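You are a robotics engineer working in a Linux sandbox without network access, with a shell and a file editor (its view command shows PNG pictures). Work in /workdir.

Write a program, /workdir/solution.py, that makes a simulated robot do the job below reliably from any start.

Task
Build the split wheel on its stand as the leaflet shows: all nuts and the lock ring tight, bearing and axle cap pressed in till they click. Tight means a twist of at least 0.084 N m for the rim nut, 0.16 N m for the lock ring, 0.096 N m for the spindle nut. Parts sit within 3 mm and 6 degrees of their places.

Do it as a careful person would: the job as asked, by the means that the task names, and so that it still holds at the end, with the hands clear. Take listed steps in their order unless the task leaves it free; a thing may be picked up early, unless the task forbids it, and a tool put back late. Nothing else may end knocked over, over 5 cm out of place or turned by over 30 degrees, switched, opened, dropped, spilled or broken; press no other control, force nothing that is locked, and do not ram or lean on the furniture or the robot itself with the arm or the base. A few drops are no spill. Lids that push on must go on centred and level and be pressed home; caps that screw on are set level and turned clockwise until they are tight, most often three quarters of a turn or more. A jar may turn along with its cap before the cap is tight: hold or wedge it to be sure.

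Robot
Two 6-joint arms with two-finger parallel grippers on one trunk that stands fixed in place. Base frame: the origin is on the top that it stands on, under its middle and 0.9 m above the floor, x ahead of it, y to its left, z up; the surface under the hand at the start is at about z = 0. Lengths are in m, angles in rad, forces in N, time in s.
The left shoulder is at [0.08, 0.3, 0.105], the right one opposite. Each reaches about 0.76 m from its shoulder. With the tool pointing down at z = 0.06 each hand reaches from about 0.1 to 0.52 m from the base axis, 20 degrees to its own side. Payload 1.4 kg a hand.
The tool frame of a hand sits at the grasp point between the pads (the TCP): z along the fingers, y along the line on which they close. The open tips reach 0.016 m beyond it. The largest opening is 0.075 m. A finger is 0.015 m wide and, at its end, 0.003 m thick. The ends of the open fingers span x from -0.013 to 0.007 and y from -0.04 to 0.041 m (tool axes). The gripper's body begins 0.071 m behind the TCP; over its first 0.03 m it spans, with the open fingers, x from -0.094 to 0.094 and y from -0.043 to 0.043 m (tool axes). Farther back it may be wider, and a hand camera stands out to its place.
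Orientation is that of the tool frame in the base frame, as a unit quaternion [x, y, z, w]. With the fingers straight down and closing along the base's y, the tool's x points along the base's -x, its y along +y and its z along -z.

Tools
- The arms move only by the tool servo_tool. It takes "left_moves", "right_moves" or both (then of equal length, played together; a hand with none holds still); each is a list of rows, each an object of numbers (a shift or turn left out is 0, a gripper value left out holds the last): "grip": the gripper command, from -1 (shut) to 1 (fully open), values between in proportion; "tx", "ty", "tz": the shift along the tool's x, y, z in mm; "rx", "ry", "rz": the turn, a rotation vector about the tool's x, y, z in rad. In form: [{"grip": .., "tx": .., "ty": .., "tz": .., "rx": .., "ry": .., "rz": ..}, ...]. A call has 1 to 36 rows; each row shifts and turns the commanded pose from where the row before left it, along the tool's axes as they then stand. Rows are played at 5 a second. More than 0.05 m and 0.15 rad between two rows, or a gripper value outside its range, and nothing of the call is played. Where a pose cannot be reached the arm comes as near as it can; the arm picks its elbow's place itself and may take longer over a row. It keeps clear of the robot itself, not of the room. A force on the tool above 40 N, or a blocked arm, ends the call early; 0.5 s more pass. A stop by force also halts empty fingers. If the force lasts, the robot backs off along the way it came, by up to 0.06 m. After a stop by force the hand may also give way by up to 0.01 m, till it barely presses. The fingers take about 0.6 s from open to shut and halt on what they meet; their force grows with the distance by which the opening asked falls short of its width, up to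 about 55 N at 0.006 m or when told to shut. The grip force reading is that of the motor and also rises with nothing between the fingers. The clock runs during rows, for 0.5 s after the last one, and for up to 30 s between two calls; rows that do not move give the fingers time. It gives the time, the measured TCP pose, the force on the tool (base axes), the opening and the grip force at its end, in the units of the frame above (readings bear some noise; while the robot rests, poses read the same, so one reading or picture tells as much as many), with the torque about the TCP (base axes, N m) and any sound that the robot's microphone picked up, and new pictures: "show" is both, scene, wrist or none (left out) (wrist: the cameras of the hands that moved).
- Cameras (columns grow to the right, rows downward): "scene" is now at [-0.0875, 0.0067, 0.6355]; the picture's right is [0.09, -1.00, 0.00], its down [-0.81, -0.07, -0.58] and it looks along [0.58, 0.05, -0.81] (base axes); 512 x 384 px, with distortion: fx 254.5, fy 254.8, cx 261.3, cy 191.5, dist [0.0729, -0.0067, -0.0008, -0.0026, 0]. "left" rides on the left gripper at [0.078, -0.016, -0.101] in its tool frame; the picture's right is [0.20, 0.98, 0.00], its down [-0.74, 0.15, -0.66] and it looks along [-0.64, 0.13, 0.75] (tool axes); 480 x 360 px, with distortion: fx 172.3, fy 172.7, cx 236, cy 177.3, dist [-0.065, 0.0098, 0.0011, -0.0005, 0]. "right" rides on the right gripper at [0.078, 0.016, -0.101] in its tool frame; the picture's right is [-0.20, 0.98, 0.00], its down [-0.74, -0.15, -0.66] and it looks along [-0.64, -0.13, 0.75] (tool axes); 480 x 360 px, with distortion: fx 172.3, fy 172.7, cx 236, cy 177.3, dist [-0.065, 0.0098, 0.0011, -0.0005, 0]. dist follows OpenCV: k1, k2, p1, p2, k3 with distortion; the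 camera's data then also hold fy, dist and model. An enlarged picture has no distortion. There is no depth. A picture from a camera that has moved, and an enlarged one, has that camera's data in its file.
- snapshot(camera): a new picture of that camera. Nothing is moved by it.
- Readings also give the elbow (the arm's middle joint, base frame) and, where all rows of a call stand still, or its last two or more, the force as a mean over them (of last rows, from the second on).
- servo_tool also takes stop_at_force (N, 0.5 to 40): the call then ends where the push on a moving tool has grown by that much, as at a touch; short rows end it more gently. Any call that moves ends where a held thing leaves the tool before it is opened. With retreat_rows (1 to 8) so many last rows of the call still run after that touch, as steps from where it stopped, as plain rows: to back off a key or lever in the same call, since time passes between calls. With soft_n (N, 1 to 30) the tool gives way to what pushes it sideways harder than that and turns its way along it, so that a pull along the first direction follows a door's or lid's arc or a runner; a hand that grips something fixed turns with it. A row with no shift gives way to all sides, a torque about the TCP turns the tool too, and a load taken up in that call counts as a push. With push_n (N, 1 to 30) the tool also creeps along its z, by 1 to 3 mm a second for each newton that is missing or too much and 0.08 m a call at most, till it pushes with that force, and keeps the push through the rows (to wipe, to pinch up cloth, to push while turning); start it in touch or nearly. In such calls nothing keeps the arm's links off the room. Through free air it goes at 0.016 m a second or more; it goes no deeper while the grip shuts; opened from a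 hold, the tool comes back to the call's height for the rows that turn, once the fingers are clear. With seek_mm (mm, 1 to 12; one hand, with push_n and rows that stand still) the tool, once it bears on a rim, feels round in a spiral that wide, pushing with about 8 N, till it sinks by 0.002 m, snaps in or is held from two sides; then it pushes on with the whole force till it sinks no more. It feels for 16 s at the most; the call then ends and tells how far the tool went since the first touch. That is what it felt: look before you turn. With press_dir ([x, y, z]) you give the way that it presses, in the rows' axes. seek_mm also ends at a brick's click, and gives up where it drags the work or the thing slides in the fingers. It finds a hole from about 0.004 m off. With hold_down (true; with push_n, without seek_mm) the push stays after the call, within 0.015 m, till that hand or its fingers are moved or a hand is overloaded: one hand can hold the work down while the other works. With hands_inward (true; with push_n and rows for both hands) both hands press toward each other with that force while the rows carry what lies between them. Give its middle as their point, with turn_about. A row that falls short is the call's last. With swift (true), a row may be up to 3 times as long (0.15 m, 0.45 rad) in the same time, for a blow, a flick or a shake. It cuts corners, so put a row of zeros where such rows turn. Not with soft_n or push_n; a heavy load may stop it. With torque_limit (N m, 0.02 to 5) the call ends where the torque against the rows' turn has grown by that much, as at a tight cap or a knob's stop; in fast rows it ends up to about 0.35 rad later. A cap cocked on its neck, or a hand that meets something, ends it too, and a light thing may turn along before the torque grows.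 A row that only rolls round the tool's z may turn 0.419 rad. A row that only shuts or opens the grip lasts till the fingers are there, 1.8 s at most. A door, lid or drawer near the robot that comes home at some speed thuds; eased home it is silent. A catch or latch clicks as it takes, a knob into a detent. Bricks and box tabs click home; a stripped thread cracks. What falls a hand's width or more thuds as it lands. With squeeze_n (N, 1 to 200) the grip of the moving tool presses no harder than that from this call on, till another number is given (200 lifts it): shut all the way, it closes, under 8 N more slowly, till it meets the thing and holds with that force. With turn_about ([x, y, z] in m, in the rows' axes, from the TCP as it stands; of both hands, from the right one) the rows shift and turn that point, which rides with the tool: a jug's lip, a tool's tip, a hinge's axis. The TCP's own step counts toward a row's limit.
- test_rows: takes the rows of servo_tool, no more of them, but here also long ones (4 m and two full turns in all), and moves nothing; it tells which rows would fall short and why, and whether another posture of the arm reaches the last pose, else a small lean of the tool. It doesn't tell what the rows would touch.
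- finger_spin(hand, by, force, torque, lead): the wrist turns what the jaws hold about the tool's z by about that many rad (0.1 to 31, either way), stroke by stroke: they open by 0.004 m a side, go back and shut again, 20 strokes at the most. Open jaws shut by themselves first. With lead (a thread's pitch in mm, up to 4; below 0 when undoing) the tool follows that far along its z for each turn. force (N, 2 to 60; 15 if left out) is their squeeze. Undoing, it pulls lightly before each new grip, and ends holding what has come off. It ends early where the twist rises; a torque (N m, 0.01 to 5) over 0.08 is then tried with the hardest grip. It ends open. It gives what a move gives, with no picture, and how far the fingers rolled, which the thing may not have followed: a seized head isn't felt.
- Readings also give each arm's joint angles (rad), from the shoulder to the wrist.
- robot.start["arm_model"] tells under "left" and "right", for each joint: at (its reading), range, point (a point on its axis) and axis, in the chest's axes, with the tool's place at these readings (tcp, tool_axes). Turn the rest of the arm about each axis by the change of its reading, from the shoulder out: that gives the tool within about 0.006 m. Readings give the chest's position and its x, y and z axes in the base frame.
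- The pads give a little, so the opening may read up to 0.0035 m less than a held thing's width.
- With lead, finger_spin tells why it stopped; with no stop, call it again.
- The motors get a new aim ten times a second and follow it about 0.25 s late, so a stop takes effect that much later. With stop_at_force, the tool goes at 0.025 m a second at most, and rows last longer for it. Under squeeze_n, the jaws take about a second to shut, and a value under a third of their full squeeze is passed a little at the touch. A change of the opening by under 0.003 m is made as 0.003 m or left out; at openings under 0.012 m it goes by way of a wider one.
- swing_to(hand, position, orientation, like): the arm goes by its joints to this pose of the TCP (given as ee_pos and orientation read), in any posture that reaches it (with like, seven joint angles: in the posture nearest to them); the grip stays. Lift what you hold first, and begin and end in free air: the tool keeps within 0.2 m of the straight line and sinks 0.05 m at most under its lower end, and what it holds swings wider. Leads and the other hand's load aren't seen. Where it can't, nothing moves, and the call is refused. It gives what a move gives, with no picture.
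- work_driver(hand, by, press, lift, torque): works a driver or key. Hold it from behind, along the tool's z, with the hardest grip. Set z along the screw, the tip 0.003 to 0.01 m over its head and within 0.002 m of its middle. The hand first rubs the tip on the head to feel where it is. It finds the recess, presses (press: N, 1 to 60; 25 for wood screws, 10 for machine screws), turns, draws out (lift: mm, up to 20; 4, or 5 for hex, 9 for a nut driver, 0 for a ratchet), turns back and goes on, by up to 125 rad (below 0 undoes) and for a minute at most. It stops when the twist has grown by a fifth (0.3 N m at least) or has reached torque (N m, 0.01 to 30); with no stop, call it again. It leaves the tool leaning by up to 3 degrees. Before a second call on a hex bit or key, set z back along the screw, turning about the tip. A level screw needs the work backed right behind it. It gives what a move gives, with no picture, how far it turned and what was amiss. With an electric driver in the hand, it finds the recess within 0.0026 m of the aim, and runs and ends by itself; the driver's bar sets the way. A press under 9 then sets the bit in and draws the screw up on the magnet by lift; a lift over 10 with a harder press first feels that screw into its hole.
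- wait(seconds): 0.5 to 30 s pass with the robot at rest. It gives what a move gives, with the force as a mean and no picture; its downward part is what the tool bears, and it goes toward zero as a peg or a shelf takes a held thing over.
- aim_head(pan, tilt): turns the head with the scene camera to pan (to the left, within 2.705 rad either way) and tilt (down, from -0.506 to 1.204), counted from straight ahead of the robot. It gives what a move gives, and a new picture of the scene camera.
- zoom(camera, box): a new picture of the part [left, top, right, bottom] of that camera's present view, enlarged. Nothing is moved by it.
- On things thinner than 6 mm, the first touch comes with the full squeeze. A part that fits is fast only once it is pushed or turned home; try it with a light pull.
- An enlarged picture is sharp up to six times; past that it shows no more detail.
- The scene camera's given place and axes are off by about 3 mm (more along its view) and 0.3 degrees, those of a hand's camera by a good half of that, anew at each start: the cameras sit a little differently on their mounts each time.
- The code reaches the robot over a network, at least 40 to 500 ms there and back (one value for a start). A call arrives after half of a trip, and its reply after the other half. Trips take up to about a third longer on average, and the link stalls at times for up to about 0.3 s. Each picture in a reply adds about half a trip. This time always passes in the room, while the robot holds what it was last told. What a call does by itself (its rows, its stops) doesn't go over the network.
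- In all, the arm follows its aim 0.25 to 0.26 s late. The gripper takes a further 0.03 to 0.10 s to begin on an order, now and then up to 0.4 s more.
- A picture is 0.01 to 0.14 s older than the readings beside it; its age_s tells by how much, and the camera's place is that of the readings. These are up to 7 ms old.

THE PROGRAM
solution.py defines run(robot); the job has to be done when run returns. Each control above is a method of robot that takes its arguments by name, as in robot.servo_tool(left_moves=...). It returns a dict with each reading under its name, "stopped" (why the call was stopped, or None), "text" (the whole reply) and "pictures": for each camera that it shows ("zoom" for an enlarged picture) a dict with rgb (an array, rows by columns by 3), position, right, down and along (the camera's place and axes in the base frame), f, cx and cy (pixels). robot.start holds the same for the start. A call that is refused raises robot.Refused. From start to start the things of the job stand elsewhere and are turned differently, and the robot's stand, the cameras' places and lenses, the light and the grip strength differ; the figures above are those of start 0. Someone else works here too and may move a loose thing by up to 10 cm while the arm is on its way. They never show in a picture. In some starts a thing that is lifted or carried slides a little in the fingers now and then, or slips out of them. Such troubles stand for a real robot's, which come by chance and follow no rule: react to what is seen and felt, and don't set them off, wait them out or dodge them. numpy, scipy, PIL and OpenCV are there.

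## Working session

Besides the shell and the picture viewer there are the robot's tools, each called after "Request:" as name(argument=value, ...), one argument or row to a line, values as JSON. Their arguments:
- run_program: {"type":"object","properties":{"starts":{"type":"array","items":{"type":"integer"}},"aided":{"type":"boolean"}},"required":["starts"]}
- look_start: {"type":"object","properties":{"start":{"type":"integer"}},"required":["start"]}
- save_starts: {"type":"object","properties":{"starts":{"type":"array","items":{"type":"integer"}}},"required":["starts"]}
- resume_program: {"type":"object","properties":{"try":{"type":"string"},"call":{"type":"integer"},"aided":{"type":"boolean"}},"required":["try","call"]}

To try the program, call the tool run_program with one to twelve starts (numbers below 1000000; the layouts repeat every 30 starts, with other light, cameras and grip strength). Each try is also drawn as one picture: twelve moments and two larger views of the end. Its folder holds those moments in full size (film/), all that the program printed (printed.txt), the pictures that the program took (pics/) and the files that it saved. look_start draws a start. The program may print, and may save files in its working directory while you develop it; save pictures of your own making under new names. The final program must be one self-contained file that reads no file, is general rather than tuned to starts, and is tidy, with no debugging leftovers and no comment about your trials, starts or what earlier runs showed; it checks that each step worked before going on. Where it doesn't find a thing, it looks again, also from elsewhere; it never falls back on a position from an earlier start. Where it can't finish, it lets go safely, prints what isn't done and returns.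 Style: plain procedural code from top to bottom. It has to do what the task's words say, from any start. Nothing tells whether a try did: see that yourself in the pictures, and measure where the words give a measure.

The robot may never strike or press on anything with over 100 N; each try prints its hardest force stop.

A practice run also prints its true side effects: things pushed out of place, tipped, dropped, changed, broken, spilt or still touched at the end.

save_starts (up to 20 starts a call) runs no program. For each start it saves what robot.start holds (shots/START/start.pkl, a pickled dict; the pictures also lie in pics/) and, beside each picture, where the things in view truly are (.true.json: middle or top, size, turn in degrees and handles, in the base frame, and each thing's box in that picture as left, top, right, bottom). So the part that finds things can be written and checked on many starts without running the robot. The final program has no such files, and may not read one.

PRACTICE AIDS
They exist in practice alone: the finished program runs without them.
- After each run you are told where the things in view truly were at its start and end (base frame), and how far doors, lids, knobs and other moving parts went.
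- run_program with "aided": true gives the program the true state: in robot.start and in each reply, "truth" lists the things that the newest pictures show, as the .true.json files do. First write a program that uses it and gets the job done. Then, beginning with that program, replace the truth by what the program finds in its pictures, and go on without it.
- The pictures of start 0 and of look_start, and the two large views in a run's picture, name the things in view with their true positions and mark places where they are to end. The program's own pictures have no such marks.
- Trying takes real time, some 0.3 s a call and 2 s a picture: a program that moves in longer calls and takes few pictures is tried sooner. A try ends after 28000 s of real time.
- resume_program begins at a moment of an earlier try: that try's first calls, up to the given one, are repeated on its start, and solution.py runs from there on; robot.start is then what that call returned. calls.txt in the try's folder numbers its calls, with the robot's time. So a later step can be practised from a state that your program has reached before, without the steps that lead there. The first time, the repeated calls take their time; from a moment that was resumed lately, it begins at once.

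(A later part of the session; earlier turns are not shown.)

```bash
cd /workdir; cat src/e_move.py src/f_survey.py src/g_plan.py
```

```text
# ---------------------------------------------------------------- keeping clear of things

def hand_points(width):
    """Points on the fingers and the palm, in the tool frame."""
    points = [(x, y, -64 * MM) for x in np.arange(-94, 15, 9) * MM for y in np.arange(-45, 46, 9) * MM]
    for z in np.array([16, 12, 8, 3, -3, -10, -18, -26, -34, -42, -51, -60]) * MM:
        for x in np.linspace(finger_back(z), 7 * MM, int((7 * MM - finger_back(z)) / (7 * MM)) + 2):
            points += [(x, side * (width / 2 + t), z) for side in (1, -1) for t in (0, finger_thickness(z))]
    return np.array(points)


def surface_points(kind):
    count = int(np.clip(radius_of(kind) / MM * 0.8, 8, 60))
    return np.array([(x, y, z) for r, z in profile_of(kind) for x, y in bolt_circle(r, count, 0)])


def arm_balls(arm, chain, tool):
    """Centres and radii of balls that hold the camera, the wrist and the forearm."""
    stalk = np.linspace(arm.mount[:3, 3], np.array([-20, 0, -115]) * MM, 7)
    wrist = np.array([(-44, 0, z) for z in (-100, -130, -160, -185)]) * MM
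    centres = [carried(tool, np.vstack([stalk, wrist])), carried(chain[3], arm.points[4:5]),
               carried(chain[2], np.linspace(arm.points[2], arm.points[3], 5))]
    return np.concatenate(centres, 1), np.array([17] + [9] * 6 + [33] * 4 + [46] * 6) * MM


def leaflet_distance(world, points):
    beyond = np.abs(carried(inverse(world.leaflet.pose), points)) - world.leaflet.size / 2
    return np.linalg.norm(np.maximum(beyond, 0), axis=-1) + np.minimum(beyond.max(-1), 0)


def part_distance(parts, points, radii=0.0):
    """For each row of points, the distance of the nearest to any of the parts, up to 30 mm."""
    radii = np.broadcast_to(radii, points.shape[:2])
    gaps = np.full(points.shape[:2], 30 * MM)
    for kind, T in (solid for part in parts for solid in solids_of(part)):
        reach = radius_of(kind) + height_of(kind) * np.sin(lean(T)) + 30 * MM + radii
        near = (np.abs(points[..., 0] - T[0, 3]) < reach) & (np.abs(points[..., 1] - T[1, 3]) < reach)
        gaps[near] = np.minimum(gaps[near], distance_to(kind, carried(inverse(T), points[near])) - radii[near])
    return gaps.min(1)


def clearance(world, arm, q, width, ignore=(), load=None):
    """How far the arm stays from everything, for rows of joint angles. load: held points in the tool frame."""
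    chain, tool = links(arm, q, arm.errors)
    hand = hand_points(width) if load is None else np.vstack([hand_points(width), load])
    balls, radii = arm_balls(arm, chain, tool)
    points, radii = np.concatenate([carried(tool, hand), balls], 1), np.r_[np.zeros(len(hand)), radii]
    parts = [p for p in world.parts if p.state != "lost" and p is not arm.held and all(p is not i for i in ignore)]
    fixed = np.minimum.reduce([points[..., 2] - BOARD, leaflet_distance(world, points) - 3 * MM,
                               np.hypot(points[..., 0], points[..., 1]) - 80 * MM]) - radii
    return np.minimum(fixed.min(1), part_distance(parts, points, radii))


# ---------------------------------------------------------------- moving

def play(world, arm, aims, opening=None, **options):
    """Commands the poses, a row each. Returns whether all rows were played."""
    for first in range(0, len(aims), 36):
        batch, rows = aims[first:first + 36], []
        for before, after in zip([arm.aim] + batch, batch):
            step = difference(inverse(before) @ after, np.eye(4)) / [MM, MM, MM, 1, 1, 1]
            rows.append(dict(zip(("tx", "ty", "tz", "rx", "ry", "rz"), step.tolist())))
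        if opening is not None:
            rows[0]["grip"] = float(np.clip(2 * opening / OPENING - 1, -1, 1))
        reply = world.robot.servo_tool(**{arm.name + "_moves": rows}, **options)
        note_readings(arm, reply)
        arm.aim, arm.said = batch[-1], reply["text"]
        if reply["stopped"] or "out of reach" in reply["text"]:
            arm.aim, arm.lead = arm.reading, np.zeros(6)
            return False
    return True


def set_fingers(world, arm, opening, **options):
    play(world, arm, [arm.aim], opening, **options)


def within_reach(arm, T, margin=0.05):
    """Joint angles for the pose, leaned outward about the fingertips as far as the wrist needs; or None."""
    across, tips = unit(np.cross(T[:3, 3] - arm.points[0], UP)), pose(TIP * UP)
    leans = np.r_[0:4:0.4, 4:50:4] * DEG
    q, room = joints_for(arm, np.array([nudged(T @ tips, np.r_[0, 0, 0, across * a]) for a in leans]) @ inverse(tips))
    return q[np.argmax(room > margin)] if (room > margin).any() else None


def eased(start, end, pace):
    """Poses along a straight line, at most pace apart and ever closer toward the end."""
    step = difference(end, start)
    length = max(np.linalg.norm(step[:3]), np.linalg.norm(step[3:]) * pace / 0.1, 0.1 * MM)
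    left = np.r_[0, np.cumsum(np.minimum(0.7 * MM * 2.0 ** np.arange(200), pace))]
    return [nudged(start, step * (1 - rest / length)) for rest in left[left < length][::-1]]


def aims_for(arm, q):
    return [nudged(T, arm.lead) for T in links(arm, q)[1]]


def move(world, arm, target, pace=8 * MM, opening=None, run_up=False, **options):
    """Takes the tool along a straight line to a true pose, at so much a row. Returns whether it got there.

    A run-up first backs every joint off the same way, so that friction and play end the same each time.
    """
    target = nudged(target, -arm.play)
    q, above = within_reach(arm, target, 0.015), joints_for(arm, raised(target, 9 * MM))[0][0]
    if q is None:
        return False
    end, aims = aims_for(arm, q)[0], [arm.aim]
    if run_up:
        back = above - q
        back[[0, 4, 5]] = 0.9 * DEG
        aims += eased(arm.aim, aims_for(arm, np.clip(q + back, *(arm.limits + [0.01, -0.01]).T))[0], pace)
    return play(world, arm, aims[1:] + eased(aims[-1], end, pace), opening, **options)


def trim(arm):
    """Notes how far the command must lead the tool; for use in free air."""
    arm.lead = difference(arm.aim, arm.reading)


def lengths_along(arm, q):
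    """The distance covered up to each row of joint angles, with 0.1 rad of turning counted as 25 mm."""
    tools = links(arm, q)[1]
    steps = difference(tools[1:], tools[:-1])
    return np.r_[0, np.cumsum(np.maximum(np.linalg.norm(steps[:, :3], axis=1), 0.25 * np.linalg.norm(steps[:, 3:], axis=1)))]


def resampled(q, lengths, at):
    return np.stack([np.interp(at, lengths, column) for column in q.T], 1)


def way_up(world, arm, T, height):
    """Joint angles half way up from a pose to a height, and at that height ever nearer to the shoulder."""
    rise, from_hub = max(height - T[2, 3], 0) * UP, (T[:3, 3] - world.hub.pose[:3, 3]) * [1, 1, 0]
    aside = 15 * MM * unit(from_hub) * (T[2, 3] < 0.07 and 0.09 < np.linalg.norm(from_hub) < 0.16)
    inward = unit((arm.points[0] - T[:3, 3]) * [1, 1, 0])
    return [within_reach(arm, pose(aside + share * rise + pull * inward) @ T)
            for share, pull in ((0.5, 0), (1, 0), (1, 0.05), (1, 0.1))]


def find_route(world, arm, target, width):
    """The shortest of some arches to the target that keeps well clear, else the clearest; or None.

    A route is given as rows of joint angles and the distance up to each.
    """
    here, end = tool_pose(arm), within_reach(arm, target, 0.03)
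    if end is None:
        return None
    load = carried(arm.grip, surface_points(arm.held.kind)) if arm.held else None
    routes = []
    for height in np.arange(0.03, 0.28, 0.025):
        up, down = way_up(world, arm, here, height), way_up(world, arm, target, height)
        for k in range(1, 4):
            stops = [arm.q, up[0], up[k], down[k], down[0], end]
            if all(q is not None for q in stops):
                q = np.vstack([np.linspace(a, b, 12) for a, b in zip(stops, stops[1:])])
                routes.append((q, lengths_along(arm, q)))
    first, last = clearance(world, arm, np.array([arm.q, end]), width, load=load)
    best, least = None, -8 * MM
    for q, lengths in sorted(routes, key=lambda route: route[1][-1]):
        at = np.linspace(0, lengths[-1], int(lengths[-1] / (12 * MM)) + 2)
        needed = np.minimum.reduce([first + 0.25 * at - 2 * MM, last + 0.25 * at[::-1] - 2 * MM,
                                    np.full(len(at), (16 if arm.calibrated else 28) * MM)])
        gaps = clearance(world, arm, resampled(q, lengths, at), width, load=load)
        spare = (gaps - needed).min()
        if spare > 0:
            return q, lengths
        if spare > least + MM and gaps.min() > min(first, last, 6 * MM) - 2 * MM:
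            best, least = (q, lengths), spare
    return best


def travel(world, arm, target, opening=None):
    """Takes the tool through free air to a true pose. Returns whether it got there."""
    route = find_route(world, arm, target, max(arm.width, opening or 0))
    if route is None:
        return False
    q, lengths = route
    count = int(np.pi / 2 * lengths[-1] / ((24 if arm.held else 32) * MM)) + 2
    at = lengths[-1] * (1 - np.cos(np.linspace(0, np.pi, count + 1)[1:])) / 2
    arm.play = np.zeros(6)
    return play(world, arm, aims_for(arm, resampled(q, lengths, at)), opening)


# ---------------------------------------------------------------- finding things

def overview(lens, tiles):
    """The tiles joined into one picture, as if the scene camera looked straight down, at 0.6 mm a pixel."""
    camera = pose(lens["position"]) @ pose(turn=(np.pi, 0, 0)) @ about_z(np.pi / 2)
    f, size = (camera[2, 3] - BOARD) / (0.6 * MM), (1900, 900)
    centre = np.array([0.57 - camera[1, 3], 0.62 - camera[0, 3]]) / (0.6 * MM)
    total, weight = np.zeros(size[::-1] + (3,), np.float32), np.full(size[::-1] + (1,), 1e-9, np.float32)
    for tile in tiles:
        height, width = tile["rgb"].shape[:2]
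        feather = np.outer(np.hanning(height), np.hanning(width)).astype(np.float32) ** 2
        warp = (np.array([[f, 0, centre[0]], [0, f, centre[1]], [0, 0, 1]]) @ (inverse(camera) @ camera_pose(tile))[:3, :3]
                @ inverse(np.array([[tile["f"], 0, tile["cx"]], [0, tile["f"], tile["cy"]], [0, 0, 1]])))
        share = cv2.warpPerspective(feather, warp, size)[..., None]
        total += share * cv2.warpPerspective(tile["rgb"], warp, size, flags=cv2.INTER_CUBIC, borderMode=cv2.BORDER_REPLICATE)
        weight += share
    return view_of(dict(rgb=total / weight, f=f, cx=centre[0], cy=centre[1]), camera)


# ---------------------------------------------------------------- choosing grasps

# tips: how far over the part's foot the fingertips grip; across: the width there; squeeze in N;
# aside: the grip's distance from the part's axis. Lengths in mm.
GRASPS = {
    "tyre": dict(tips=20, across=30.5, squeeze=200, aside=76.7),
    "outer rim": dict(tips=10, across=46, squeeze=200),
    "rim washer": dict(tips=-2.5, across=17, squeeze=25),
    "rim nut": dict(tips=1.5, across=13, squeeze=25),
    "disc spacer": dict(tips=1.2, across=44.6, squeeze=25),
    "brake rotor": dict(tips=3.7, across=47.4, squeeze=200),
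    "lock ring": dict(tips=1.5, across=47.5, squeeze=30),
    "spacer tube": dict(tips=29, across=15.8, squeeze=25),
    "hub bearing": dict(tips=2, across=25.6, squeeze=30),
    "axle spacer": dict(tips=2, across=17.8, squeeze=25),
    "wide washer": dict(tips=-2.5, across=25, squeeze=25),
    "spindle nut": dict(tips=1.5, across=17, squeeze=25),
    "axle cap": dict(tips=2.5, across=17, squeeze=30),
}
YAWS = np.arange(24) * 15 * DEG


def grasp_pose(kind, yaw, pitch, side=1):
    """The tool's pose in the part's frame. With a pitch the fingers point away from the camera's side."""
    T = pose(turn=(0, np.pi - pitch, 0))
    corners = carried(T, np.array([(7, 0, 16), (-5, 0, 16), (0, 0, 13)]) * MM)
    T[:3, 3] = (-corners[2, 0], side * GRASPS[kind].get("aside", 0) * MM, GRASPS[kind]["tips"] * MM - corners[:2, 2].min())
    return about_z(yaw) @ T


def approach_opening(kind):
    return min(GRASPS[kind]["across"] * MM + 14 * MM, OPENING)


def pose_costs(world, arm, poses, rise, width, ignore):
    """What it costs to come down by rise to each of the tool poses; infinite where that can't be done."""
    costs = np.zeros(len(poses))
    for height in (0, 4 * MM, rise / 2, rise):
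        open_to = np.isfinite(costs)
        if not open_to.any():
            break
        q, room = joints_for(arm, raised(poses[open_to], height))
        gap, reached = np.full(len(q), -1.0), room > (-0.08 if height else -0.04)
        if reached.any():
            gap[reached] = clearance(world, arm, q[reached], width, ignore)
        cost = np.exp(-np.maximum(room, -0.1) / 0.06) + 0.05 * q[:, 5] ** 2 + (height > 0) * 6 * np.exp(-gap.clip(0) / (2.5 * MM))
        costs[open_to] += np.where(gap > (2 * MM if height else -0.3 * MM), cost, np.inf)
    return costs


def plan_carry(world, part, place, arms):
    """The best arm, grasp and final pose of the part to bring it to a place; or None.

    A place has a pose, the period in which it may be turned, the rise from which it is entered, how far
    over the pose the part is let go, and the angle through which the upright tool must be free to turn.
    """
    kind, best = part.kind, None
    flats = np.arange(24) % 4 == 0 if SHAPES[kind].get("period") == 60 else np.ones(24, bool)
    turns = np.arange(0, 24, round(place.period / 15))
    for pitch in np.array([0, 10, 16, 22] + [28, 35, 42] * (not place.sweep)) * DEG:
        for arm in arms:
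            for side in (1, -1) if "aside" in GRASPS[kind] else (1,):
                grasps = np.array([grasp_pose(kind, yaw, pitch, side) for yaw in YAWS])
                take = pose_costs(world, arm, part.pose @ grasps, 22 * MM, approach_opening(kind), [part])
                if not np.isfinite(take[flats]).any():
                    continue
                put = pose_costs(world, arm, raised(place.pose, place.drop) @ grasps, place.rise - place.drop,
                                 GRASPS[kind]["across"] * MM + (12 if place.sweep else 7) * MM, [part])
                put = np.max([np.roll(put, k) for k in range(round(place.sweep / 15) + 1)], 0)
                costs = np.where(flats, take, np.inf)[:, None] + put[(np.arange(24)[:, None] + turns) % 24]
                i, k = np.unravel_index(np.argmin(costs), costs.shape)
                cost = costs[i, k] + 4 * pitch + (not arm.calibrated)
                if cost < (best.cost if best else np.inf):
                    best = Thing(cost=cost, arm=arm, grasp=grasps[i], goal=place.pose @ about_z(YAWS[turns[k]]), pitch=pitch)
    return best
```

```bash
cd /workdir; cat src/h_work.py src/i_fasten.py; cat exp2.py
```

```text
# ---------------------------------------------------------------- picking and placing

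def held_pose(arm):
    return tool_pose(arm) @ arm.grip


def doubt_of(kind, xy, z, tilt, yaw):
    return spread(xy, z, tilt, yaw * ("period" in SHAPES[kind]))


def grasp_on(part, plan):
    """The planned grasp on the part as it now lies, with the tool turned as little as its shape allows."""
    turn = heading(plan.found) - heading(part.pose)
    if SHAPES[part.kind].get("period", 0) == 60:
        turn -= wrapped(turn, 60 * DEG)
    return part.pose @ about_z(turn) @ plan.grasp


def pick(world, part, plan):
    """Takes the part. Returns whether it is held."""
    arm, kind, plan.found = plan.arm, part.kind, part.pose
    rise = 22 * MM + max(height_of(kind) - GRASPS[kind]["tips"] * MM - 8 * MM, 0)
    if not travel(world, arm, raised(grasp_on(part, plan), rise), approach_opening(kind)):
        return False
    if not look(world, arm, part, doubt_of(kind, 3, 0.3, 0, 6)).seen:
        return False
    trim(arm)
    move(world, arm, raised(grasp_on(part, plan), rise - 14 * MM))
    if not look(world, arm, part, doubt_of(kind, 0.7, 0.3, 0, 2)).seen:
        return False
    for attempt in range(3):
        trim(arm)
        move(world, arm, grasp_on(part, plan), run_up=attempt > 0)
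        if not look(world, arm, part, doubt_of(kind, 0.7, 0.3, 0, 2)).seen:
            return False
        miss = inverse(grasp_on(part, plan))[:3, :3] @ difference(grasp_on(part, plan), tool_pose(arm))[:3]
        if (np.abs(miss) < np.array([1.2, 2, 1.2]) * MM).all():
            break
    set_fingers(world, arm, 0, squeeze_n=GRASPS[kind]["squeeze"])
    if abs(arm.width - (GRASPS[kind]["across"] - 1.5) * MM) > 3 * MM:
        return False
    arm.held, arm.grip = part, inverse(tool_pose(arm)) @ part.pose
    if "aside" not in GRASPS[kind]:
        arm.grip[1, 3] = 0
    move(world, arm, raised(tool_pose(arm), rise + 5 * MM), 6 * MM)
    trim(arm)
    return look(world, arm, grip_doubt=doubt_of(kind, 1, 0.6, 1.5, 3)).holding


def seat_of(world, place):
    return world.hub.pose @ place.local


def held_target(world, arm, place, height):
    """Where the held part is to be, this high over its place, with the tool turned as little as can be."""
    goal = raised(seat_of(world, place), height)
    turn = wrapped(heading(held_pose(arm)) - heading(goal))
    return goal @ about_z(turn - wrapped(turn, place.period * DEG) * (place.period > 15))


def look_at_place(world, arm, place, height):
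    about = box_about(held_target(world, arm, place, height - 15 * MM), max(radius_of(arm.held.kind), 20 * MM), 15 * MM)
    return look(world, arm, about=about, grip_doubt=doubt_of(arm.held.kind, 0.5, 0.4, 0.8, 1.5))


def line_up(world, arm, place, height, tolerance):
    """Brings the held part over its place in free air, looking till it is there. Returns whether it is held."""
    for attempt in range(5):
        if not look_at_place(world, arm, place, height).holding:
            return False
        target = held_target(world, arm, place, height)
        miss = difference(target, held_pose(arm))
        if attempt == 4 or (np.hypot(miss[0], miss[1]) < tolerance * (1 + attempt / 4) and abs(miss[2]) < 2.5 * MM
                            and np.abs(miss[3:]).max() < tolerance * 30 * (1 + attempt / 4)):
            break
        trim(arm)
        move(world, arm, target @ inverse(arm.grip), run_up=miss[2] > -8 * MM)
    return True


def feel_round(world, arm, shift, radius, twist):
    """Shifts the command and leads it round in a spiral, twisting the held part to and fro."""
    aims = []
    for k in range(1, 21):
        size, angle = min(k / 10, 1, (20 - k) / 2), k * np.pi / 4
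        step = shift * min(k / 3, 1) + size * np.r_[radius * np.cos(angle), radius * np.sin(angle), 0, 0, 0, twist * np.sin(angle / 2)]
        aims.append(nudged(arm.aim @ arm.grip, step) @ inverse(arm.grip))
    play(world, arm, aims)


def sink_to(world, arm, place, height, beyond):
    """Lowers the held part under a height, feeling for the way where it catches. Returns whether it got there."""
    move(world, arm, held_target(world, arm, place, height - beyond) @ inverse(arm.grip), 4 * MM)
    for radius in (2.5 * MM, 4 * MM, None):
        if not look_at_place(world, arm, place, height).holding:
            return False
        miss = difference(held_target(world, arm, place, height), held_pose(arm))
        if miss[2] > 0:
            return True
        if radius:
            feel_round(world, arm, miss * [1, 1, 0, 1, 1, 1] - np.r_[1.5 * MM * UP, 0, 0, 0], radius, radius * 15)
    return False


def thread_on(world, arm, place):
    """Takes the held part down over each tight entry of its place. Returns whether it passed them all."""
    for gate in place.gates:
        for attempt in range(3):
            if not line_up(world, arm, place, gate + 3.5 * MM, 0.7 * MM):
                return False
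            trim(arm)
            if sink_to(world, arm, place, gate - 2.5 * MM, 4.5 * MM):
                break
            move(world, arm, held_target(world, arm, place, gate + 8 * MM) @ inverse(arm.grip))
        else:
            return False
    return True


def let_go(world, arm, clear):
    """Opens the fingers a little and lifts their tips to the given height."""
    part = arm.held
    part.pose, arm.held, arm.lead = held_pose(arm), None, np.zeros(6)
    move(world, arm, tool_pose(arm), opening=GRASPS[part.kind]["across"] * MM + 7 * MM)
    rise_to(world, arm, clear)


def rise_to(world, arm, clear):
    T = tool_pose(arm)
    move(world, arm, raised(T, max(clear + TIP - T[2, 3], 8 * MM)))


# ---------------------------------------------------------------- screwing and pressing

def swing(world, arm, start, grasp, angle, sink, pace, opening=None, **options):
    """Turns the tool about the axis of the start pose while it sinks. Returns whether all of it was played."""
    shares = np.linspace(0, 1, int(abs(angle) / pace) + 2)[1:]
    shares = np.r_[0, shares] if opening is None else np.r_[0, 0, 0, shares, 1]
    targets = [nudged(raised(start, -sink * share) @ about_z(angle * share) @ grasp, -arm.play) for share in shares]
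    q = [within_reach(arm, T, 0.015) for T in targets]
    if any(joints is None for joints in q):
        return False
    aims = aims_for(arm, np.array(q))
    return play(world, arm, eased(arm.aim, aims[0], 8 * MM)[-1:] + aims[1:], opening, swift=pace > 0.14, **options)


def pressing_pose(world, arm, top, width, ignore):
    """The cost and the tool's pose for pressing on a top with the two fingertips, as upright as can be."""
    best = np.inf, None
    for pitch in np.array([2, 6, 10, 15, 20, 26]) * DEG:
        T = pose(turn=(0, np.pi - pitch, 0))
        corners = carried(T, np.array([(7, 0, 16), (-5, 0, 16)]) * MM)
        T[:3, 3] = -corners[np.argmin(corners[:, 2])] * [min(pitch / (6 * DEG), 1), 0, 1]
        poses = np.array([pose(top) @ about_z(yaw) @ T for yaw in YAWS])
        costs = pose_costs(world, arm, poses, 12 * MM, width, ignore) + 6 * pitch
        if costs.min() < best[0]:
            best = costs.min(), poses[np.argmin(costs)]
    return best
def P(seat,gates,top=127,xy=(0,0),period=15,drop=0,sweep=0,**k):
    return Thing(local=pose((*xy,seat*MM)),rise=(top+6-seat)*MM,gates=[(g-seat)*MM for g in gates],top=(top-seat)*MM,period=period,drop=drop*MM,sweep=sweep,**k)
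def down(p,yaw,pitch=0): return pose(p,(0,0,yaw))@pose(turn=(0,np.pi-pitch,0))
studs=bolt_circle(.05,4,45)
PL={'tyre':lambda i:P(18.4,[50.4],drop=13),'outer rim':lambda i:P(50.4,[95.2,73.3],period=90),
 'rim washer':lambda i:P(59.4,[73.3],73.3,studs[i],drop=3.5),'rim nut':lambda i:P(61.4,[73.3],73.3,studs[i],sweep=180,pitch=1.25*MM),
 'disc spacer':lambda i:P(69.4,[95.2]),'brake rotor':lambda i:P(77.4,[95.2]),'lock ring':lambda i:P(86.4,[95.2],sweep=180,pitch=1*MM),
 'spacer tube':lambda i:P(49,[127],drop=18.5),'hub bearing':lambda i:P(87,[127],drop=7),'axle spacer':lambda i:P(95,[127]),
 'wide washer':lambda i:P(105,[127]),'spindle nut':lambda i:P(108,[127],sweep=180,pitch=1.25*MM),'axle cap':lambda i:P(117,[127])}
def refind_truth(world):
    world.robot.snapshot(camera='scene');T=D.truth;things=T['things'] if isinstance(T,dict) and 'things' in T else T
    for p in world.parts:
        if p.state=='loose':
            c=[np.array(t['centre']) for t in things if p.kind in t['name']]
            c=[x for x in c if all(np.linalg.norm(x[:2]-o.pose[:2,3])>0.004 for o in world.parts if o is not p and o.kind==p.kind)]
            if len(c)==1 and np.linalg.norm(c[0][:2]-p.pose[:2,3])>0.003:
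                t=[t for t in things if np.allclose(t['centre'],c[0])][0]
                log('MOVED',p.kind,c[0],t);p.pose=pose((*c[0][:2],t['foot_top_z'][0]),(0,0,(t['yaw']+90)*DEG))
def dev_screw(world,arm,place,plan,limit):
    nut=arm.held;kind=nut.kind;nut.pose=held_pose(arm);grasp=inverse(arm.grip);sweep=place.sweep*DEG;bias=2*MM
    base=None;top=0
    for stroke in range(34):
        seat=seat_of(world,place);left=nut.pose[2,3]-seat[2,3]
        start=pose(seat[:3,3]+(left-bias)*UP,(0,0,heading(plan.goal)));drop=place.pitch*place.sweep/360
        log('STROKE',stroke,'left %.2f'%(left*1000),'nut',mmdeg(difference(nut.pose,seat)),truth_of(kind),'hub',truth_of('inner rim'))
        done=False;turned=0
        if left>drop+0.7*MM:
            ok=swing(world,arm,start,grasp,-sweep,drop,0.3 if stroke%2 else 0.14);turned=sweep
        else:
            checkpoint(world,'near')
            for k in range(12):
                ok=swing(world,arm,start@about_z(-turned),grasp,-sweep/12,0,0.07);turned+=sweep/12
                tq=D.last[arm.name+'_torque'][2];top=max(top,abs(tq))
                log('CURVE',round(turned/DEG),'Tz',tq,'lag %.1f'%(difference(arm.aim,arm.reading)[5]/DEG),'w %.1f'%(arm.width*1000))
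                if abs(tq)>limit or 'crack' in arm.said or not ok: done=True;break
        if arm.held: arm.held=None;nut.state='fitted'
        nut.pose=pose(seat[:3,3]+(left-drop*turned/sweep)*UP,(0,0,heading(start)-turned))
        grasp=raised(plan.grasp,2.5*MM);bias=0
        start=pose(nut.pose[:3,3],(0,0,heading(plan.goal)))
        swing(world,arm,start@about_z(-turned),grasp,turned,0,0.3,opening=GRASPS[kind]['across']*MM+12*MM)
        for attempt in range(3):
            world.wheel_doubt=3
            fit=look(world,arm,nut,spread(0.3,2,0.5,8));world.wheel_doubt=0.7
            target=pose(nut.pose[:3,3],(0,0,heading(plan.goal)))@grasp
            miss=difference(target,tool_pose(arm))
            log('regrip',fit.seen,mmdeg(miss))
            if np.abs(miss[:3]).max()<1.5*MM: break
            trim(arm);move(world,arm,target)
        if done: break
        set_fingers(world,arm,0,squeeze_n=200 if left<2*drop+0.7*MM else 25)
    log('SCREWED',mmdeg(difference(nut.pose,seat)),top,truth_of(kind),'hub',truth_of('inner rim'))
    rise_to(world,arm,seat[2,3]+place.top+8*MM)
def dev_press(world,arm,part,place,width):
    seat=seat_of(world,place)
    for force in (10,20,30):
        top=np.r_[seat[:2,3],part.pose[2,3]+height_of(part.kind)]
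        cost,T=pressing_pose(world,arm,top,width,[part]+[world.hub]*(width==0));log('PRESSPOSE',cost,T[:3,3],T[:3,2])
        if force==10:
            rise_to(world,arm,0.15);assert travel(world,arm,raised(T,0.150-top[2]),width),'travel'
        for h in (max(0.140-top[2],6*MM),4*MM):
            for attempt in range(4):
                look(world,arm,part,spread(0.3,1.5,1,0))
                miss=difference(raised(T,h),tool_pose(arm))
                if np.abs(miss[:2]).max()<0.8*MM and abs(miss[2])<2*MM: break
                trim(arm);move(world,arm,raised(T,h),run_up=miss[2]>-8*MM)
        checkpoint(world,'press')
        move(world,arm,raised(T,-2*MM));before=tool_pose(arm)
        play(world,arm,[arm.aim]*15,push_n=force,press_dir=(-arm.aim[2,:3]).tolist());said=arm.said
        log('PUSHED',force,mmdeg(difference(tool_pose(arm),before)),said[-300:].replace('\n',' | '))
        look(world,arm,part,spread(0.3,3,1,0))
        arm.aim=arm.reading;arm.lead=np.zeros(6);move(world,arm,raised(tool_pose(arm),10*MM))
        look(world,arm,part,spread(0.3,3,1,0));log('PRESSED',mmdeg(difference(part.pose,seat)),truth_of(part.kind))
        if 'click' in said: break
    rise_to(world,arm,0.15)
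def carry(world,kind,index=0,limit=0.6):
    place=PL[kind](index);checkpoint(world,kind)
    for attempt in range(3):
        part=[p for p in world.parts if p.kind==kind and p.state=='loose'][0]
        place.pose=seat_of(world,place)
        t=time.process_time();plan=plan_carry(world,part,place,world.arms[:1]);arm=plan.arm
        log('PLAN',kind,arm.name,plan.cost,plan.pitch/DEG,'%.1fs'%(time.process_time()-t))
        if pick(world,part,plan): break
        log('PICK FAILED');assert arm.held is None
        set_fingers(world,arm,approach_opening(kind));rise_to(world,arm,0.08);refind_truth(world)
    log('grip',mmdeg(difference(arm.grip,inverse(plan.grasp))),'true',truth_of(kind),held_pose(arm)[:3,3]*1000)
    assert travel(world,arm,raised(plan.goal,place.rise)@inverse(arm.grip)),'travel'
    if place.top>place.gates[0]+MM: assert line_up(world,arm,place,place.rise,2*MM),'line'
    assert thread_on(world,arm,place),'thread'
    checkpoint(world,kind+' threaded')
    if place.sweep: return dev_screw(world,arm,place,plan,limit)
    if place.drop: 
        move(world,arm,held_target(world,arm,place,place.drop)@inverse(arm.grip),6*MM);look_at_place(world,arm,place,place.drop)
    else: sink_to(world,arm,place,1.5*MM,4*MM)
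    log('at release',mmdeg(difference(held_pose(arm),held_target(world,arm,place,0))))
    seat=held_target(world,arm,place,0)
    let_go(world,arm,seat[2,3]+place.top+8*MM);part.state='fitted';part.pose=raised(seat,4*MM*(kind in('hub bearing','axle cap')))
    fit=look(world,arm,part,doubt_of(kind,0.5,4,1,2))
    log('RESULT',part.kind,fit.seen,mmdeg(difference(part.pose,seat)),truth_of(part.kind))
    if kind in('hub bearing','axle cap'): dev_press(world,arm,part,place,16*MM*(kind=='hub bearing'))
def survey_tiles(world):
    lens=world.robot.aim_head(pan=0,tilt=1.0)['pictures']['scene'];tiles=[]
    for x in (0.2,0.4):
        for y in np.arange(-0.4,0.41,0.2):
            pts=[(x+a,y+b,0) for a in(-.105,.105) for b in(-.105,.105)]
            tiles.append(world.robot.zoom(camera='scene',box=zoom_box(lens,camera_pose(lens),pts,86))['pictures']['zoom'])
    pickle.dump((lens,tiles,D.truth),open('survey.pkl','wb'))
def prologue(world):
    left,right=world.arms
    travel(world,right,down((0.17,-0.47,0.17),-1.0,0.15));calibrate_mount(world,right)
    travel(world,left,down((0.17,0.47,0.15),1.0,0.15));calibrate_mount(world,left)
    survey_tiles(world)
    for p,yaw in(((0.27,0.27,0.15),-0.3),((0.25,0.14,0.17),-0.8)):
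        travel(world,left,down(p,yaw,0.15));look(world,left,about=box_about(pose((p[0]+0.05,p[1]-0.03,0.01)),0.1,0.05))
    left.calibrated=True
JOBS={0:[('outer rim',),('rim washer',1),('rim nut',1)],1:[('outer rim',),('rim washer',0),('rim nut',0,1.5)],
 2:[('spacer tube',),('hub bearing',),('axle spacer',),('wide washer',)],3:[('hub bearing',),('axle spacer',),('wide washer',),('spindle nut',)],
 4:[('outer rim',),('disc spacer',),('brake rotor',),('lock ring',)],5:[('tyre',),('outer rim',),('disc spacer',),('brake rotor',),('lock ring',0,1.5)],
 6:[('tyre',),('outer rim',)]+[('rim washer',i) for i in range(4)],7:[('axle cap',),('disc spacer',)]}
def run(robot):
    S=STARTS[round(robot.start['pictures']['scene']['f'],1)]
    world=true_world(Spy(robot))
    try:
        prologue(world)
        for job in JOBS.get(S,[]): carry(world,*job)
    except Exception:
        log(traceback.format_exc());print(traceback.format_exc()[-400:])
    checkpoint(world,'end')
```

```bash
cd /workdir; cat devtail.py; echo ------; cat dv.py; echo ------; cat mock.py; echo -----; cat mk.sh; echo ----
```

```text
# ================================================================ dev only
import pickle, time, traceback, base64, zlib
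np.set_printoptions(precision=2, suppress=True, linewidth=190, formatter={'float':lambda v:'%.2f'%v if abs(v)<0.995 else '%.1f'%v})
STARTS={254.5:0,219.5:1,217.9:2,213.0:3,194.9:4,206.7:5,206.9:6,235.1:7,207.9:8,193.5:9,185.2:10,240.7:11,200.6:12,196.0:13,199.0:14,206.4:15,207.2:16,198.5:17,216.7:18,244.1:19}
TRUE=[('hub',.314,.092,.009),('tyre',.324,.294,.009),('disc spacer',.244,-.01,.009),('lock ring',.244,-.08,.009),('hub bearing',.308,-.022,.009),('axle spacer',.308,-.07,.009),('wide washer',.23,.176,.018),('spindle nut',.219,.114,.009),('spacer tube',.24,-.158,.009),('axle cap',.402,.186,.009),('outer rim',.352,-.178,.009),('brake rotor',.262,-.279,.019)]+[('rim washer',x,.422,.018) for x in(.272,.312,.352,.392)]+[('rim nut',x,y,.009) for x in(.36,.402) for y in(-.018,-.062)]
D=Thing(calls=0,time=0.0,n=0,file=None,last=None,truth={},world=None)
def mmdeg(x): return np.r_[x[:3]*1000,np.degrees(x[3:])]
def log(*a):
    if D.file is None: D.file=open('log.txt','a')
    print('%4d %6.1f'%(D.calls,D.time),*a,file=D.file,flush=True)
class Spy:
    def __init__(s,robot): s._r=robot; s.start=robot.start; s.Refused=robot.Refused
    def __getattr__(s,name):
        f=getattr(s._r,name)
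        def call(**k):
            r=f(**k);D.calls+=1;D.time=r.get('time',D.time);D.last=r
            if name in('zoom','snapshot'):
                D.picture=list(r['pictures'].values())[0]
                if 'truth' in r: D.truth=r['truth']
                return r
            hand=k.get('hand') or ('left' if 'left_moves' in k else 'right' if 'right_moves' in k else 'left')
            rows=k.get(hand+'_moves',[])
            extra=[l for l in r['text'].split('\n') if not l.startswith(('left_','right_','time','chest','head','left joints','right joints')) and l.strip()]
            log('  >',name,hand[0],len(rows),{a:b for a,b in k.items() if not a.endswith('moves') and a!='hand'} or '','F',np.array(r[hand+'_wrist_force']),'Tq',np.array(r[hand+'_torque']),'w %.1f'%(r[hand+'_grip_width']*1000),'gf',r[hand+'_gripper_force'],'z %.1f'%(1000*r[hand+'_ee_pos'][2]),'q5,7',np.array(r[hand+'_joint angles'])[[4,6]],r['stopped'] or '',' | '.join(extra)[:400])
            return r
        return call
def draw(view,fit,arm,text=''):
    im=view.rgb.astype(np.uint8).copy();fits=list(fit.of.values())
    for f,(on,_) in zip(fits,visible_edges(view,[Thing(kind=f.part.kind,pose=f.placed) for f in fits],[],fit.tool.pose,arm.width)):
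        uv=np.rint(project(view,carried(f.placed,on))).astype(int)
        im[uv[:,1],uv[:,0]]=(0,255,0) if f is fit.grip else (255,0,255)
    cv2.putText(im,text,(3,24),0,0.4,(255,255,0),1)
    return im
def frozen(world):
    r=world.robot;world.robot=None;b=pickle.dumps(world);world.robot=r;return b
_match_view=match_view
def match_view(world,arm,view,wanted=(),grip_doubt=None):
    os_state=(frozen(world),arm.name,D.picture,[([p is w for p in world.parts].index(True),d) for w,d in wanted],grip_doubt)
    t=time.process_time();fit=_match_view(world,arm,view,wanted,grip_doubt);t=time.process_time()-t
    pickle.dump(os_state,open('v%04d.pkl'%D.calls,'wb'))
    s='look m=%.2f n=%d dtool %s wheel %.1f'%(fit.match,fit.count,mmdeg(difference(fit.tool.pose,tool_pose(arm))),heading(fit.turn@world.hub.pose)/DEG)
    for p,_ in wanted:
        f=fit.of[id(p)];s+=' | %s m=%.2f n=%d d %s'%(p.kind,f.match,f.count,mmdeg(difference(f.pose,p.pose)))
    if fit.grip: s+=' | held m=%.2f n=%d d %s'%(fit.grip.match,fit.grip.count,mmdeg(difference(fit.grip.pose,arm.grip)))
    log(s,'%.1fs'%t)
    cv2.imwrite('v%04d.jpg'%D.calls,draw(view,fit,arm,'%d %.2f'%(D.calls,fit.match))[...,::-1],[1,92])
    return fit
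_move=move
def move(world,arm,target,*a,**k):
    before=mmdeg(difference(target,tool_pose(arm)));ok=_move(world,arm,target,*a,**k)
    log('move',before,'miss',mmdeg(difference(target,tool_pose(arm))),'lag',mmdeg(difference(arm.aim,arm.reading))[:3],'' if ok else 'STOPPED');return ok
_travel=travel
def travel(world,arm,target,*a,**k):
    t=time.process_time();ok=_travel(world,arm,target,*a,**k)
    log('travel',arm.name,target[:3,3]*1000,'miss',mmdeg(difference(target,tool_pose(arm))),'' if ok else 'FAILED','%.1fs'%(time.process_time()-t));return ok
_calibrate_mount=calibrate_mount
def calibrate_mount(world,arm):
    m=arm.mount;ok=_calibrate_mount(world,arm);pickle.dump((D.picture,m,arm.width,arm.reading),open('tips%04d.pkl'%D.calls,'wb'))
    log('mount',arm.name,ok,(arm.mount-m)[:3,3]*1000);return ok
def checkpoint(world,tag):
    log('CHECKPOINT',tag);open('cp%04d.pkl'%D.calls,'wb').write(frozen(world))
def true_world(robot):
    world=Thing(robot=robot,parts=[Thing(kind=k,pose=pose(p),state='loose',doubt=spread(0.2,0.1,0,0.1)) for k,*p in TRUE])
    world.hub=world.parts[0];world.hub.doubt=spread();world.hub.state='fitted';world.wheel_doubt=0.7
    world.leaflet=Thing(pose=pose((0.428+0.15*np.tan(12*DEG),0.029,0.15),(0,12*DEG,0)),size=np.array([0.004,0.42,0.307]))
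    world.arms=[make_arm(robot,n) for n in('left','right')]
    return world
_sink_to=sink_to
def sink_to(world,arm,place,height,beyond):
    ok=_sink_to(world,arm,place,height,beyond)
    log('SINK',arm.held.kind,ok,'to %.1f'%(height*1000),mmdeg(difference(held_pose(arm),held_target(world,arm,place,0))));return ok
_line_up=line_up
def line_up(world,arm,place,height,tol):
    n=D.calls;ok=_line_up(world,arm,place,height,tol)
    log('LINED',arm.held.kind,ok,'calls',D.calls-n,mmdeg(difference(held_pose(arm),held_target(world,arm,place,height))));return ok
_feel_round=feel_round
def feel_round(world,arm,shift,*a):
    log('FEEL',mmdeg(shift));_feel_round(world,arm,shift,*a)
def truth_of(kind):
    T=D.truth
    things=T['things'] if isinstance(T,dict) and 'things' in T else T
    return [([round(v*1000) for v in t['centre']],t.get('tilt'),t.get('yaw')) for t in things if kind in t['name'] and t['centre'][2]>0.03]
------
import sys,glob,pickle,time,json,os
import numpy as np, cv2
from PIL import Image
np.set_printoptions(precision=2,suppress=True,linewidth=190)
exec(compile(''.join(open(f).read() for f in sorted(glob.glob('/workdir/src/*.py'))),'/tmp/all.py','exec'),globals())
open('/tmp/all.py','w').write(''.join(open(f).read() for f in sorted(glob.glob('/workdir/src/*.py'))))
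def tile(ims,cols,out='/tmp/m.png'):
    h=max(i.shape[0] for i in ims);w=max(i.shape[1] for i in ims)
    M=np.zeros((h*((len(ims)+cols-1)//cols),w*cols,3),np.uint8)
    for k,i in enumerate(ims): M[k//cols*h:k//cols*h+i.shape[0],k%cols*w:k%cols*w+i.shape[1]]=i
    Image.fromarray(M).save(out)
TRUE=[('hub',.314,.092,.009),('tyre',.324,.294,.009),('disc spacer',.244,-.01,.009),('lock ring',.244,-.08,.009),('hub bearing',.308,-.022,.009),('axle spacer',.308,-.07,.009),('wide washer',.23,.176,.018),('spindle nut',.219,.114,.009),('spacer tube',.24,-.158,.009),('axle cap',.402,.186,.009),('outer rim',.352,-.178,.009),('brake rotor',.262,-.279,.019)]+[('rim washer',x,.422,.018) for x in(.272,.312,.352,.392)]+[('rim nut',x,y,.009) for x in(.36,.402) for y in(-.018,-.062)]
def true_world():
    return Thing(parts=[Thing(kind=k,pose=pose(p),state='loose',doubt=spread(0.1,0.1,0,0.1)) for k,*p in TRUE])
def mmdeg(x): return np.r_[x[:3]*1000,np.degrees(x[3:])]
def draw(view,fit,arm,text=''):
    im=view.rgb.astype(np.uint8).copy();fits=list(fit.of.values())
    for f,(on,_) in zip(fits,visible_edges(view,[Thing(kind=f.part.kind,pose=f.placed) for f in fits],[],fit.tool.pose,arm.width)):
        uv=np.rint(project(view,carried(f.placed,on))).astype(int)
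        im[uv[:,1],uv[:,0]]=(0,255,0) if f is fit.grip else (255,0,255)
    cv2.putText(im,text,(3,24),0,0.4,(255,255,0),1)
    return im
def load_view(f):
    b,name,pic,wanted,gd=pickle.load(open(f,'rb'))
    world=pickle.loads(b);world.__dict__.setdefault('wheel_doubt',0.7);arm=[a for a in world.arms if a.name==name][0]
    view=view_of(pic,modelled_tool(arm)@arm.mount)
    return world,arm,view,[(world.parts[i],d) for i,d in wanted],gd
def unroll(view,T,z,rmax,res=0.05):
    """picture resampled on the plane at height z of pose T, polar: rows radius"""
    r=np.arange(0,rmax,res)*MM;a=np.radians(np.arange(0,360,0.5))
    P=np.stack([r[:,None]*np.cos(a),r[:,None]*np.sin(a),np.full((len(r),len(a)),z*MM)],-1)
    uv=project(view,carried(T,P.reshape(-1,3))).reshape(len(r),len(a),2).astype(np.float32)
    return cv2.remap(view.rgb,uv[...,0],uv[...,1],cv2.INTER_CUBIC)
def topview(view,T,z,rmax,n=600):
    g=np.linspace(-rmax,rmax,n)*MM
    P=np.stack([*np.meshgrid(g,-g),np.full((n,n),z*MM)],-1)
    uv=project(view,carried(T,P.reshape(-1,3))).reshape(n,n,2).astype(np.float32)
    im=cv2.remap(view.rgb,uv[...,0],uv[...,1],cv2.INTER_CUBIC).clip(0,255)
    return (255*(im/255)**0.6).astype(np.uint8)
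def crop_part(f,half=None,scale=None,overlay=False,kind=None):
    world,arm,view,wanted,gd=load_view(f'/workdir/runs/{f}.pkl')
    fit=match_view(world,arm,view,wanted,gd)
    g=[x for x in fit.of.values() if x.part.kind==kind][0] if kind else fit.grip or fit.of[id(wanted[0][0])]
    im=draw(view,fit,arm) if overlay else (255*(view.rgb/255)**0.7).astype(np.uint8)
    uv=project(view,box_about(g.placed,radius_of(g.part.kind)*1.25,height_of(g.part.kind)))
    c=(uv.min(0)+uv.max(0))/2;h=max(np.ptp(uv[:,0])/2,np.ptp(uv[:,1])/2*4/3)
    s=200/h
    return cv2.warpAffine(im,np.array([[s,0,200-s*c[0]],[0,s,150-s*c[1]]]),(400,300),flags=cv2.INTER_CUBIC)
def load_survey(s,run='010'):
    lens,tiles,T=pickle.load(open(f'/workdir/runs/{run}_start{s}/survey.pkl','rb'))
    return overview(lens,tiles)
------
"""offline smoke test: ideal arm, no vision. usage: mock.py START"""
import sys,os,pickle
import numpy as np
src=open('/workdir/solution.py').read()
G={'__name__':'sol'};exec(compile(src,'/workdir/solution.py','exec'),G);globals().update({k:v for k,v in G.items() if not k.startswith('__')})
os.makedirs('/tmp/mock',exist_ok=True);os.chdir('/tmp/mock');open('log.txt','w').close()
start=pickle.load(open('/workdir/shots/%s/start.pkl'%sys.argv[1],'rb'))
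class Robot:
    Refused=RuntimeError
    def __init__(s):
        s.start=start;s.arms={n:make_arm(s,n) for n in('left','right')};s.t=0;s.state=dict(start)
    def reply(s,**k): return dict(s.state,time=s.t,stopped=None,text='',truth=[],**k)
    def servo_tool(s,**k):
        for n,a in s.arms.items():
            rows=k.get(n+'_moves')
            if not rows: continue
            assert 1<=len(rows)<=36
            for r in rows:
                t=np.array([r.get(x,0) for x in('tx','ty','tz')])*MM;w=np.array([r.get(x,0) for x in('rx','ry','rz')]);m=3 if k.get('swift') else 1
                assert np.linalg.norm(t)<=0.05*m and np.linalg.norm(w)<=0.15*m,(t,w)
                a.aim=a.aim@pose(t,w)
                if 'grip' in r: a.width=(r['grip']+1)/2*OPENING
            q,room=joints_for(a,a.aim)
            if room[0]<-0.005: print('MOCK out of reach',room,a.aim[:3,3])
            s.t+=0.8+0.2*len(rows);q7=np.zeros(7);q7[JOINTS]=q[0]
            w=a.width
            if w==0 and G.get('NEAR'): w=(GRASPS[G['NEAR'].kind]['across']-1.5)*MM
            s.state.update({n+'_ee_pos':a.aim[:3,3].tolist(),n+'_orientation':Rotation.from_matrix(a.aim[:3,:3]).as_quat().tolist(),n+'_joint angles':q7.tolist(),n+'_grip_width':w})
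        return s.reply()
    def aim_head(s,**k): return s.reply()
    def wait(s,**k): return s.reply()
    def zoom(s,**k): return dict(pictures={'zoom':start['pictures']['scene']},truth=[])
    snapshot=zoom
def look(world,arm,part=None,doubt=None,about=None,grip_doubt=None):
    if part: G['NEAR']=part
    world.robot._r.t+=1
    return Thing(seen=bool(part),holding=bool(arm.held),match=1,count=100)
G['look']=look;G['calibrate_mount']=lambda w,a:True
if len(sys.argv)>2: exec(sys.argv[2],G)
r=Robot();G['run'](r);print('time',r.t)
-----
#!/bin/bash
# usage: mk.sh [files...]  -> solution.py = src/*.py + files
cd /workdir && cat src/*.py "$@" > solution.py && python3 -m py_compile solution.py && rm -rf __pycache__ && wc -l solution.py
----
```

```bash
cd /workdir; ls runs; ls runs/010_start0 | head -30; ls shots; cat /tmp/t3.py; ls /tmp/*.py
```

```text
002_start0
003_start0
004_start0
005_start0
006_start0
007_start1
007_start2
007_start3
008_start0
009_start0
009_start1
009_start2
009_start3
010_start0
010_start1
010_start10
010_start11
010_start2
010_start3
010_start4
010_start5
010_start6
010_start7
010_start8
010_start9
calls.txt
cp0019.pkl
cp0028.pkl
film
film.png
log.txt
pics
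printed.txt
solution.py
survey.pkl
tips0002.pkl
tips0004.pkl
v0017.jpg
v0017.pkl
v0019.jpg
v0019.pkl
v0021.jpg
v0021.pkl
v0023.jpg
v0023.pkl
v0025.jpg
v0025.pkl
v0028.jpg
v0028.pkl
0
1
10
11
12
13
14
15
16
17
18
19
2
3
4
5
6
7
8
9
exec(open('/workdir/dv.py').read())
start=pickle.load(open('/workdir/shots/1/start.pkl','rb'))
robot=Thing(start=start)
world=true_world();world.robot=robot;world.hub=world.parts[0]
world.leaflet=Thing(pose=pose((0.428+0.15*np.tan(12*DEG),0.029,0.15),(0,12*DEG,0)),size=np.array([0.004,0.42,0.307]))
arms=[make_arm(robot,n) for n in('left','right')]
for a in arms:a.calibrated=True
def P(seat,top,xy=(0,0),period=15,drop=0,sweep=0): return Thing(pose=world.hub.pose@pose((*xy,seat*MM)),rise=(top+6-seat)*MM,period=period,drop=drop*MM,sweep=sweep)
studs=bolt_circle(.05,4,45)
SW=int(sys.argv[1])
seq=[('tyre',P(18.4,127,drop=13)),('outer rim',P(50.4,127,period=90))]+[('rim washer',P(59.4,73.3,s,drop=3.5)) for s in studs]+[('rim nut',P(61.4,73.3,s,sweep=SW)) for s in studs]+[('disc spacer',P(69.4,127)),('brake rotor',P(77.4,127)),('lock ring',P(86.4,127,sweep=SW)),('spacer tube',P(49,127,drop=18.5)),('hub bearing',P(87,127,drop=6)),('axle spacer',P(95,127)),('wide washer',P(105,127)),('spindle nut',P(108,127,sweep=SW)),('axle cap',P(117,127))]
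for kind,pl in seq:
    part=[p for p in world.parts if p.kind==kind and p.state=='loose'][0]
    t=time.time();b=plan_carry(world,part,pl,arms)
    if b is None: print(kind,part.pose[:2,3],'none')
    else:
        qa,ra=joints_for(b.arm,part.pose@b.grasp);qb,rb=joints_for(b.arm,raised(b.goal,pl.rise)@b.grasp)
        yw=lambda T: round(np.degrees(np.arctan2(-T[0,1],T[1,1])))
        print(f'{kind:12s}',part.pose[:2,3],b.arm.name,'cost %.1f pitch %d'%(b.cost,round(b.pitch/DEG)),'yaw',yw(part.pose@b.grasp),qa[0,[3,5]],'->',yw(b.goal@b.grasp),qb[0,[3,5]],(b.goal@b.grasp)[:2,3],'%.1fs'%(time.time()-t))
    part.pose=pl.pose;part.state='fitted'
/tmp/a.py
/tmp/all.py
/tmp/b.py
/tmp/c.py
/tmp/circ.py
/tmp/collect.py
/tmp/d.py
/tmp/d2.py
/tmp/d3.py
/tmp/e.py
/tmp/f.py
/tmp/fitprof.py
/tmp/t1.py
/tmp/t2.py
/tmp/t3.py
/tmp/t4.py
/tmp/t5.py
/tmp/t6.py
/tmp/t7.py
```

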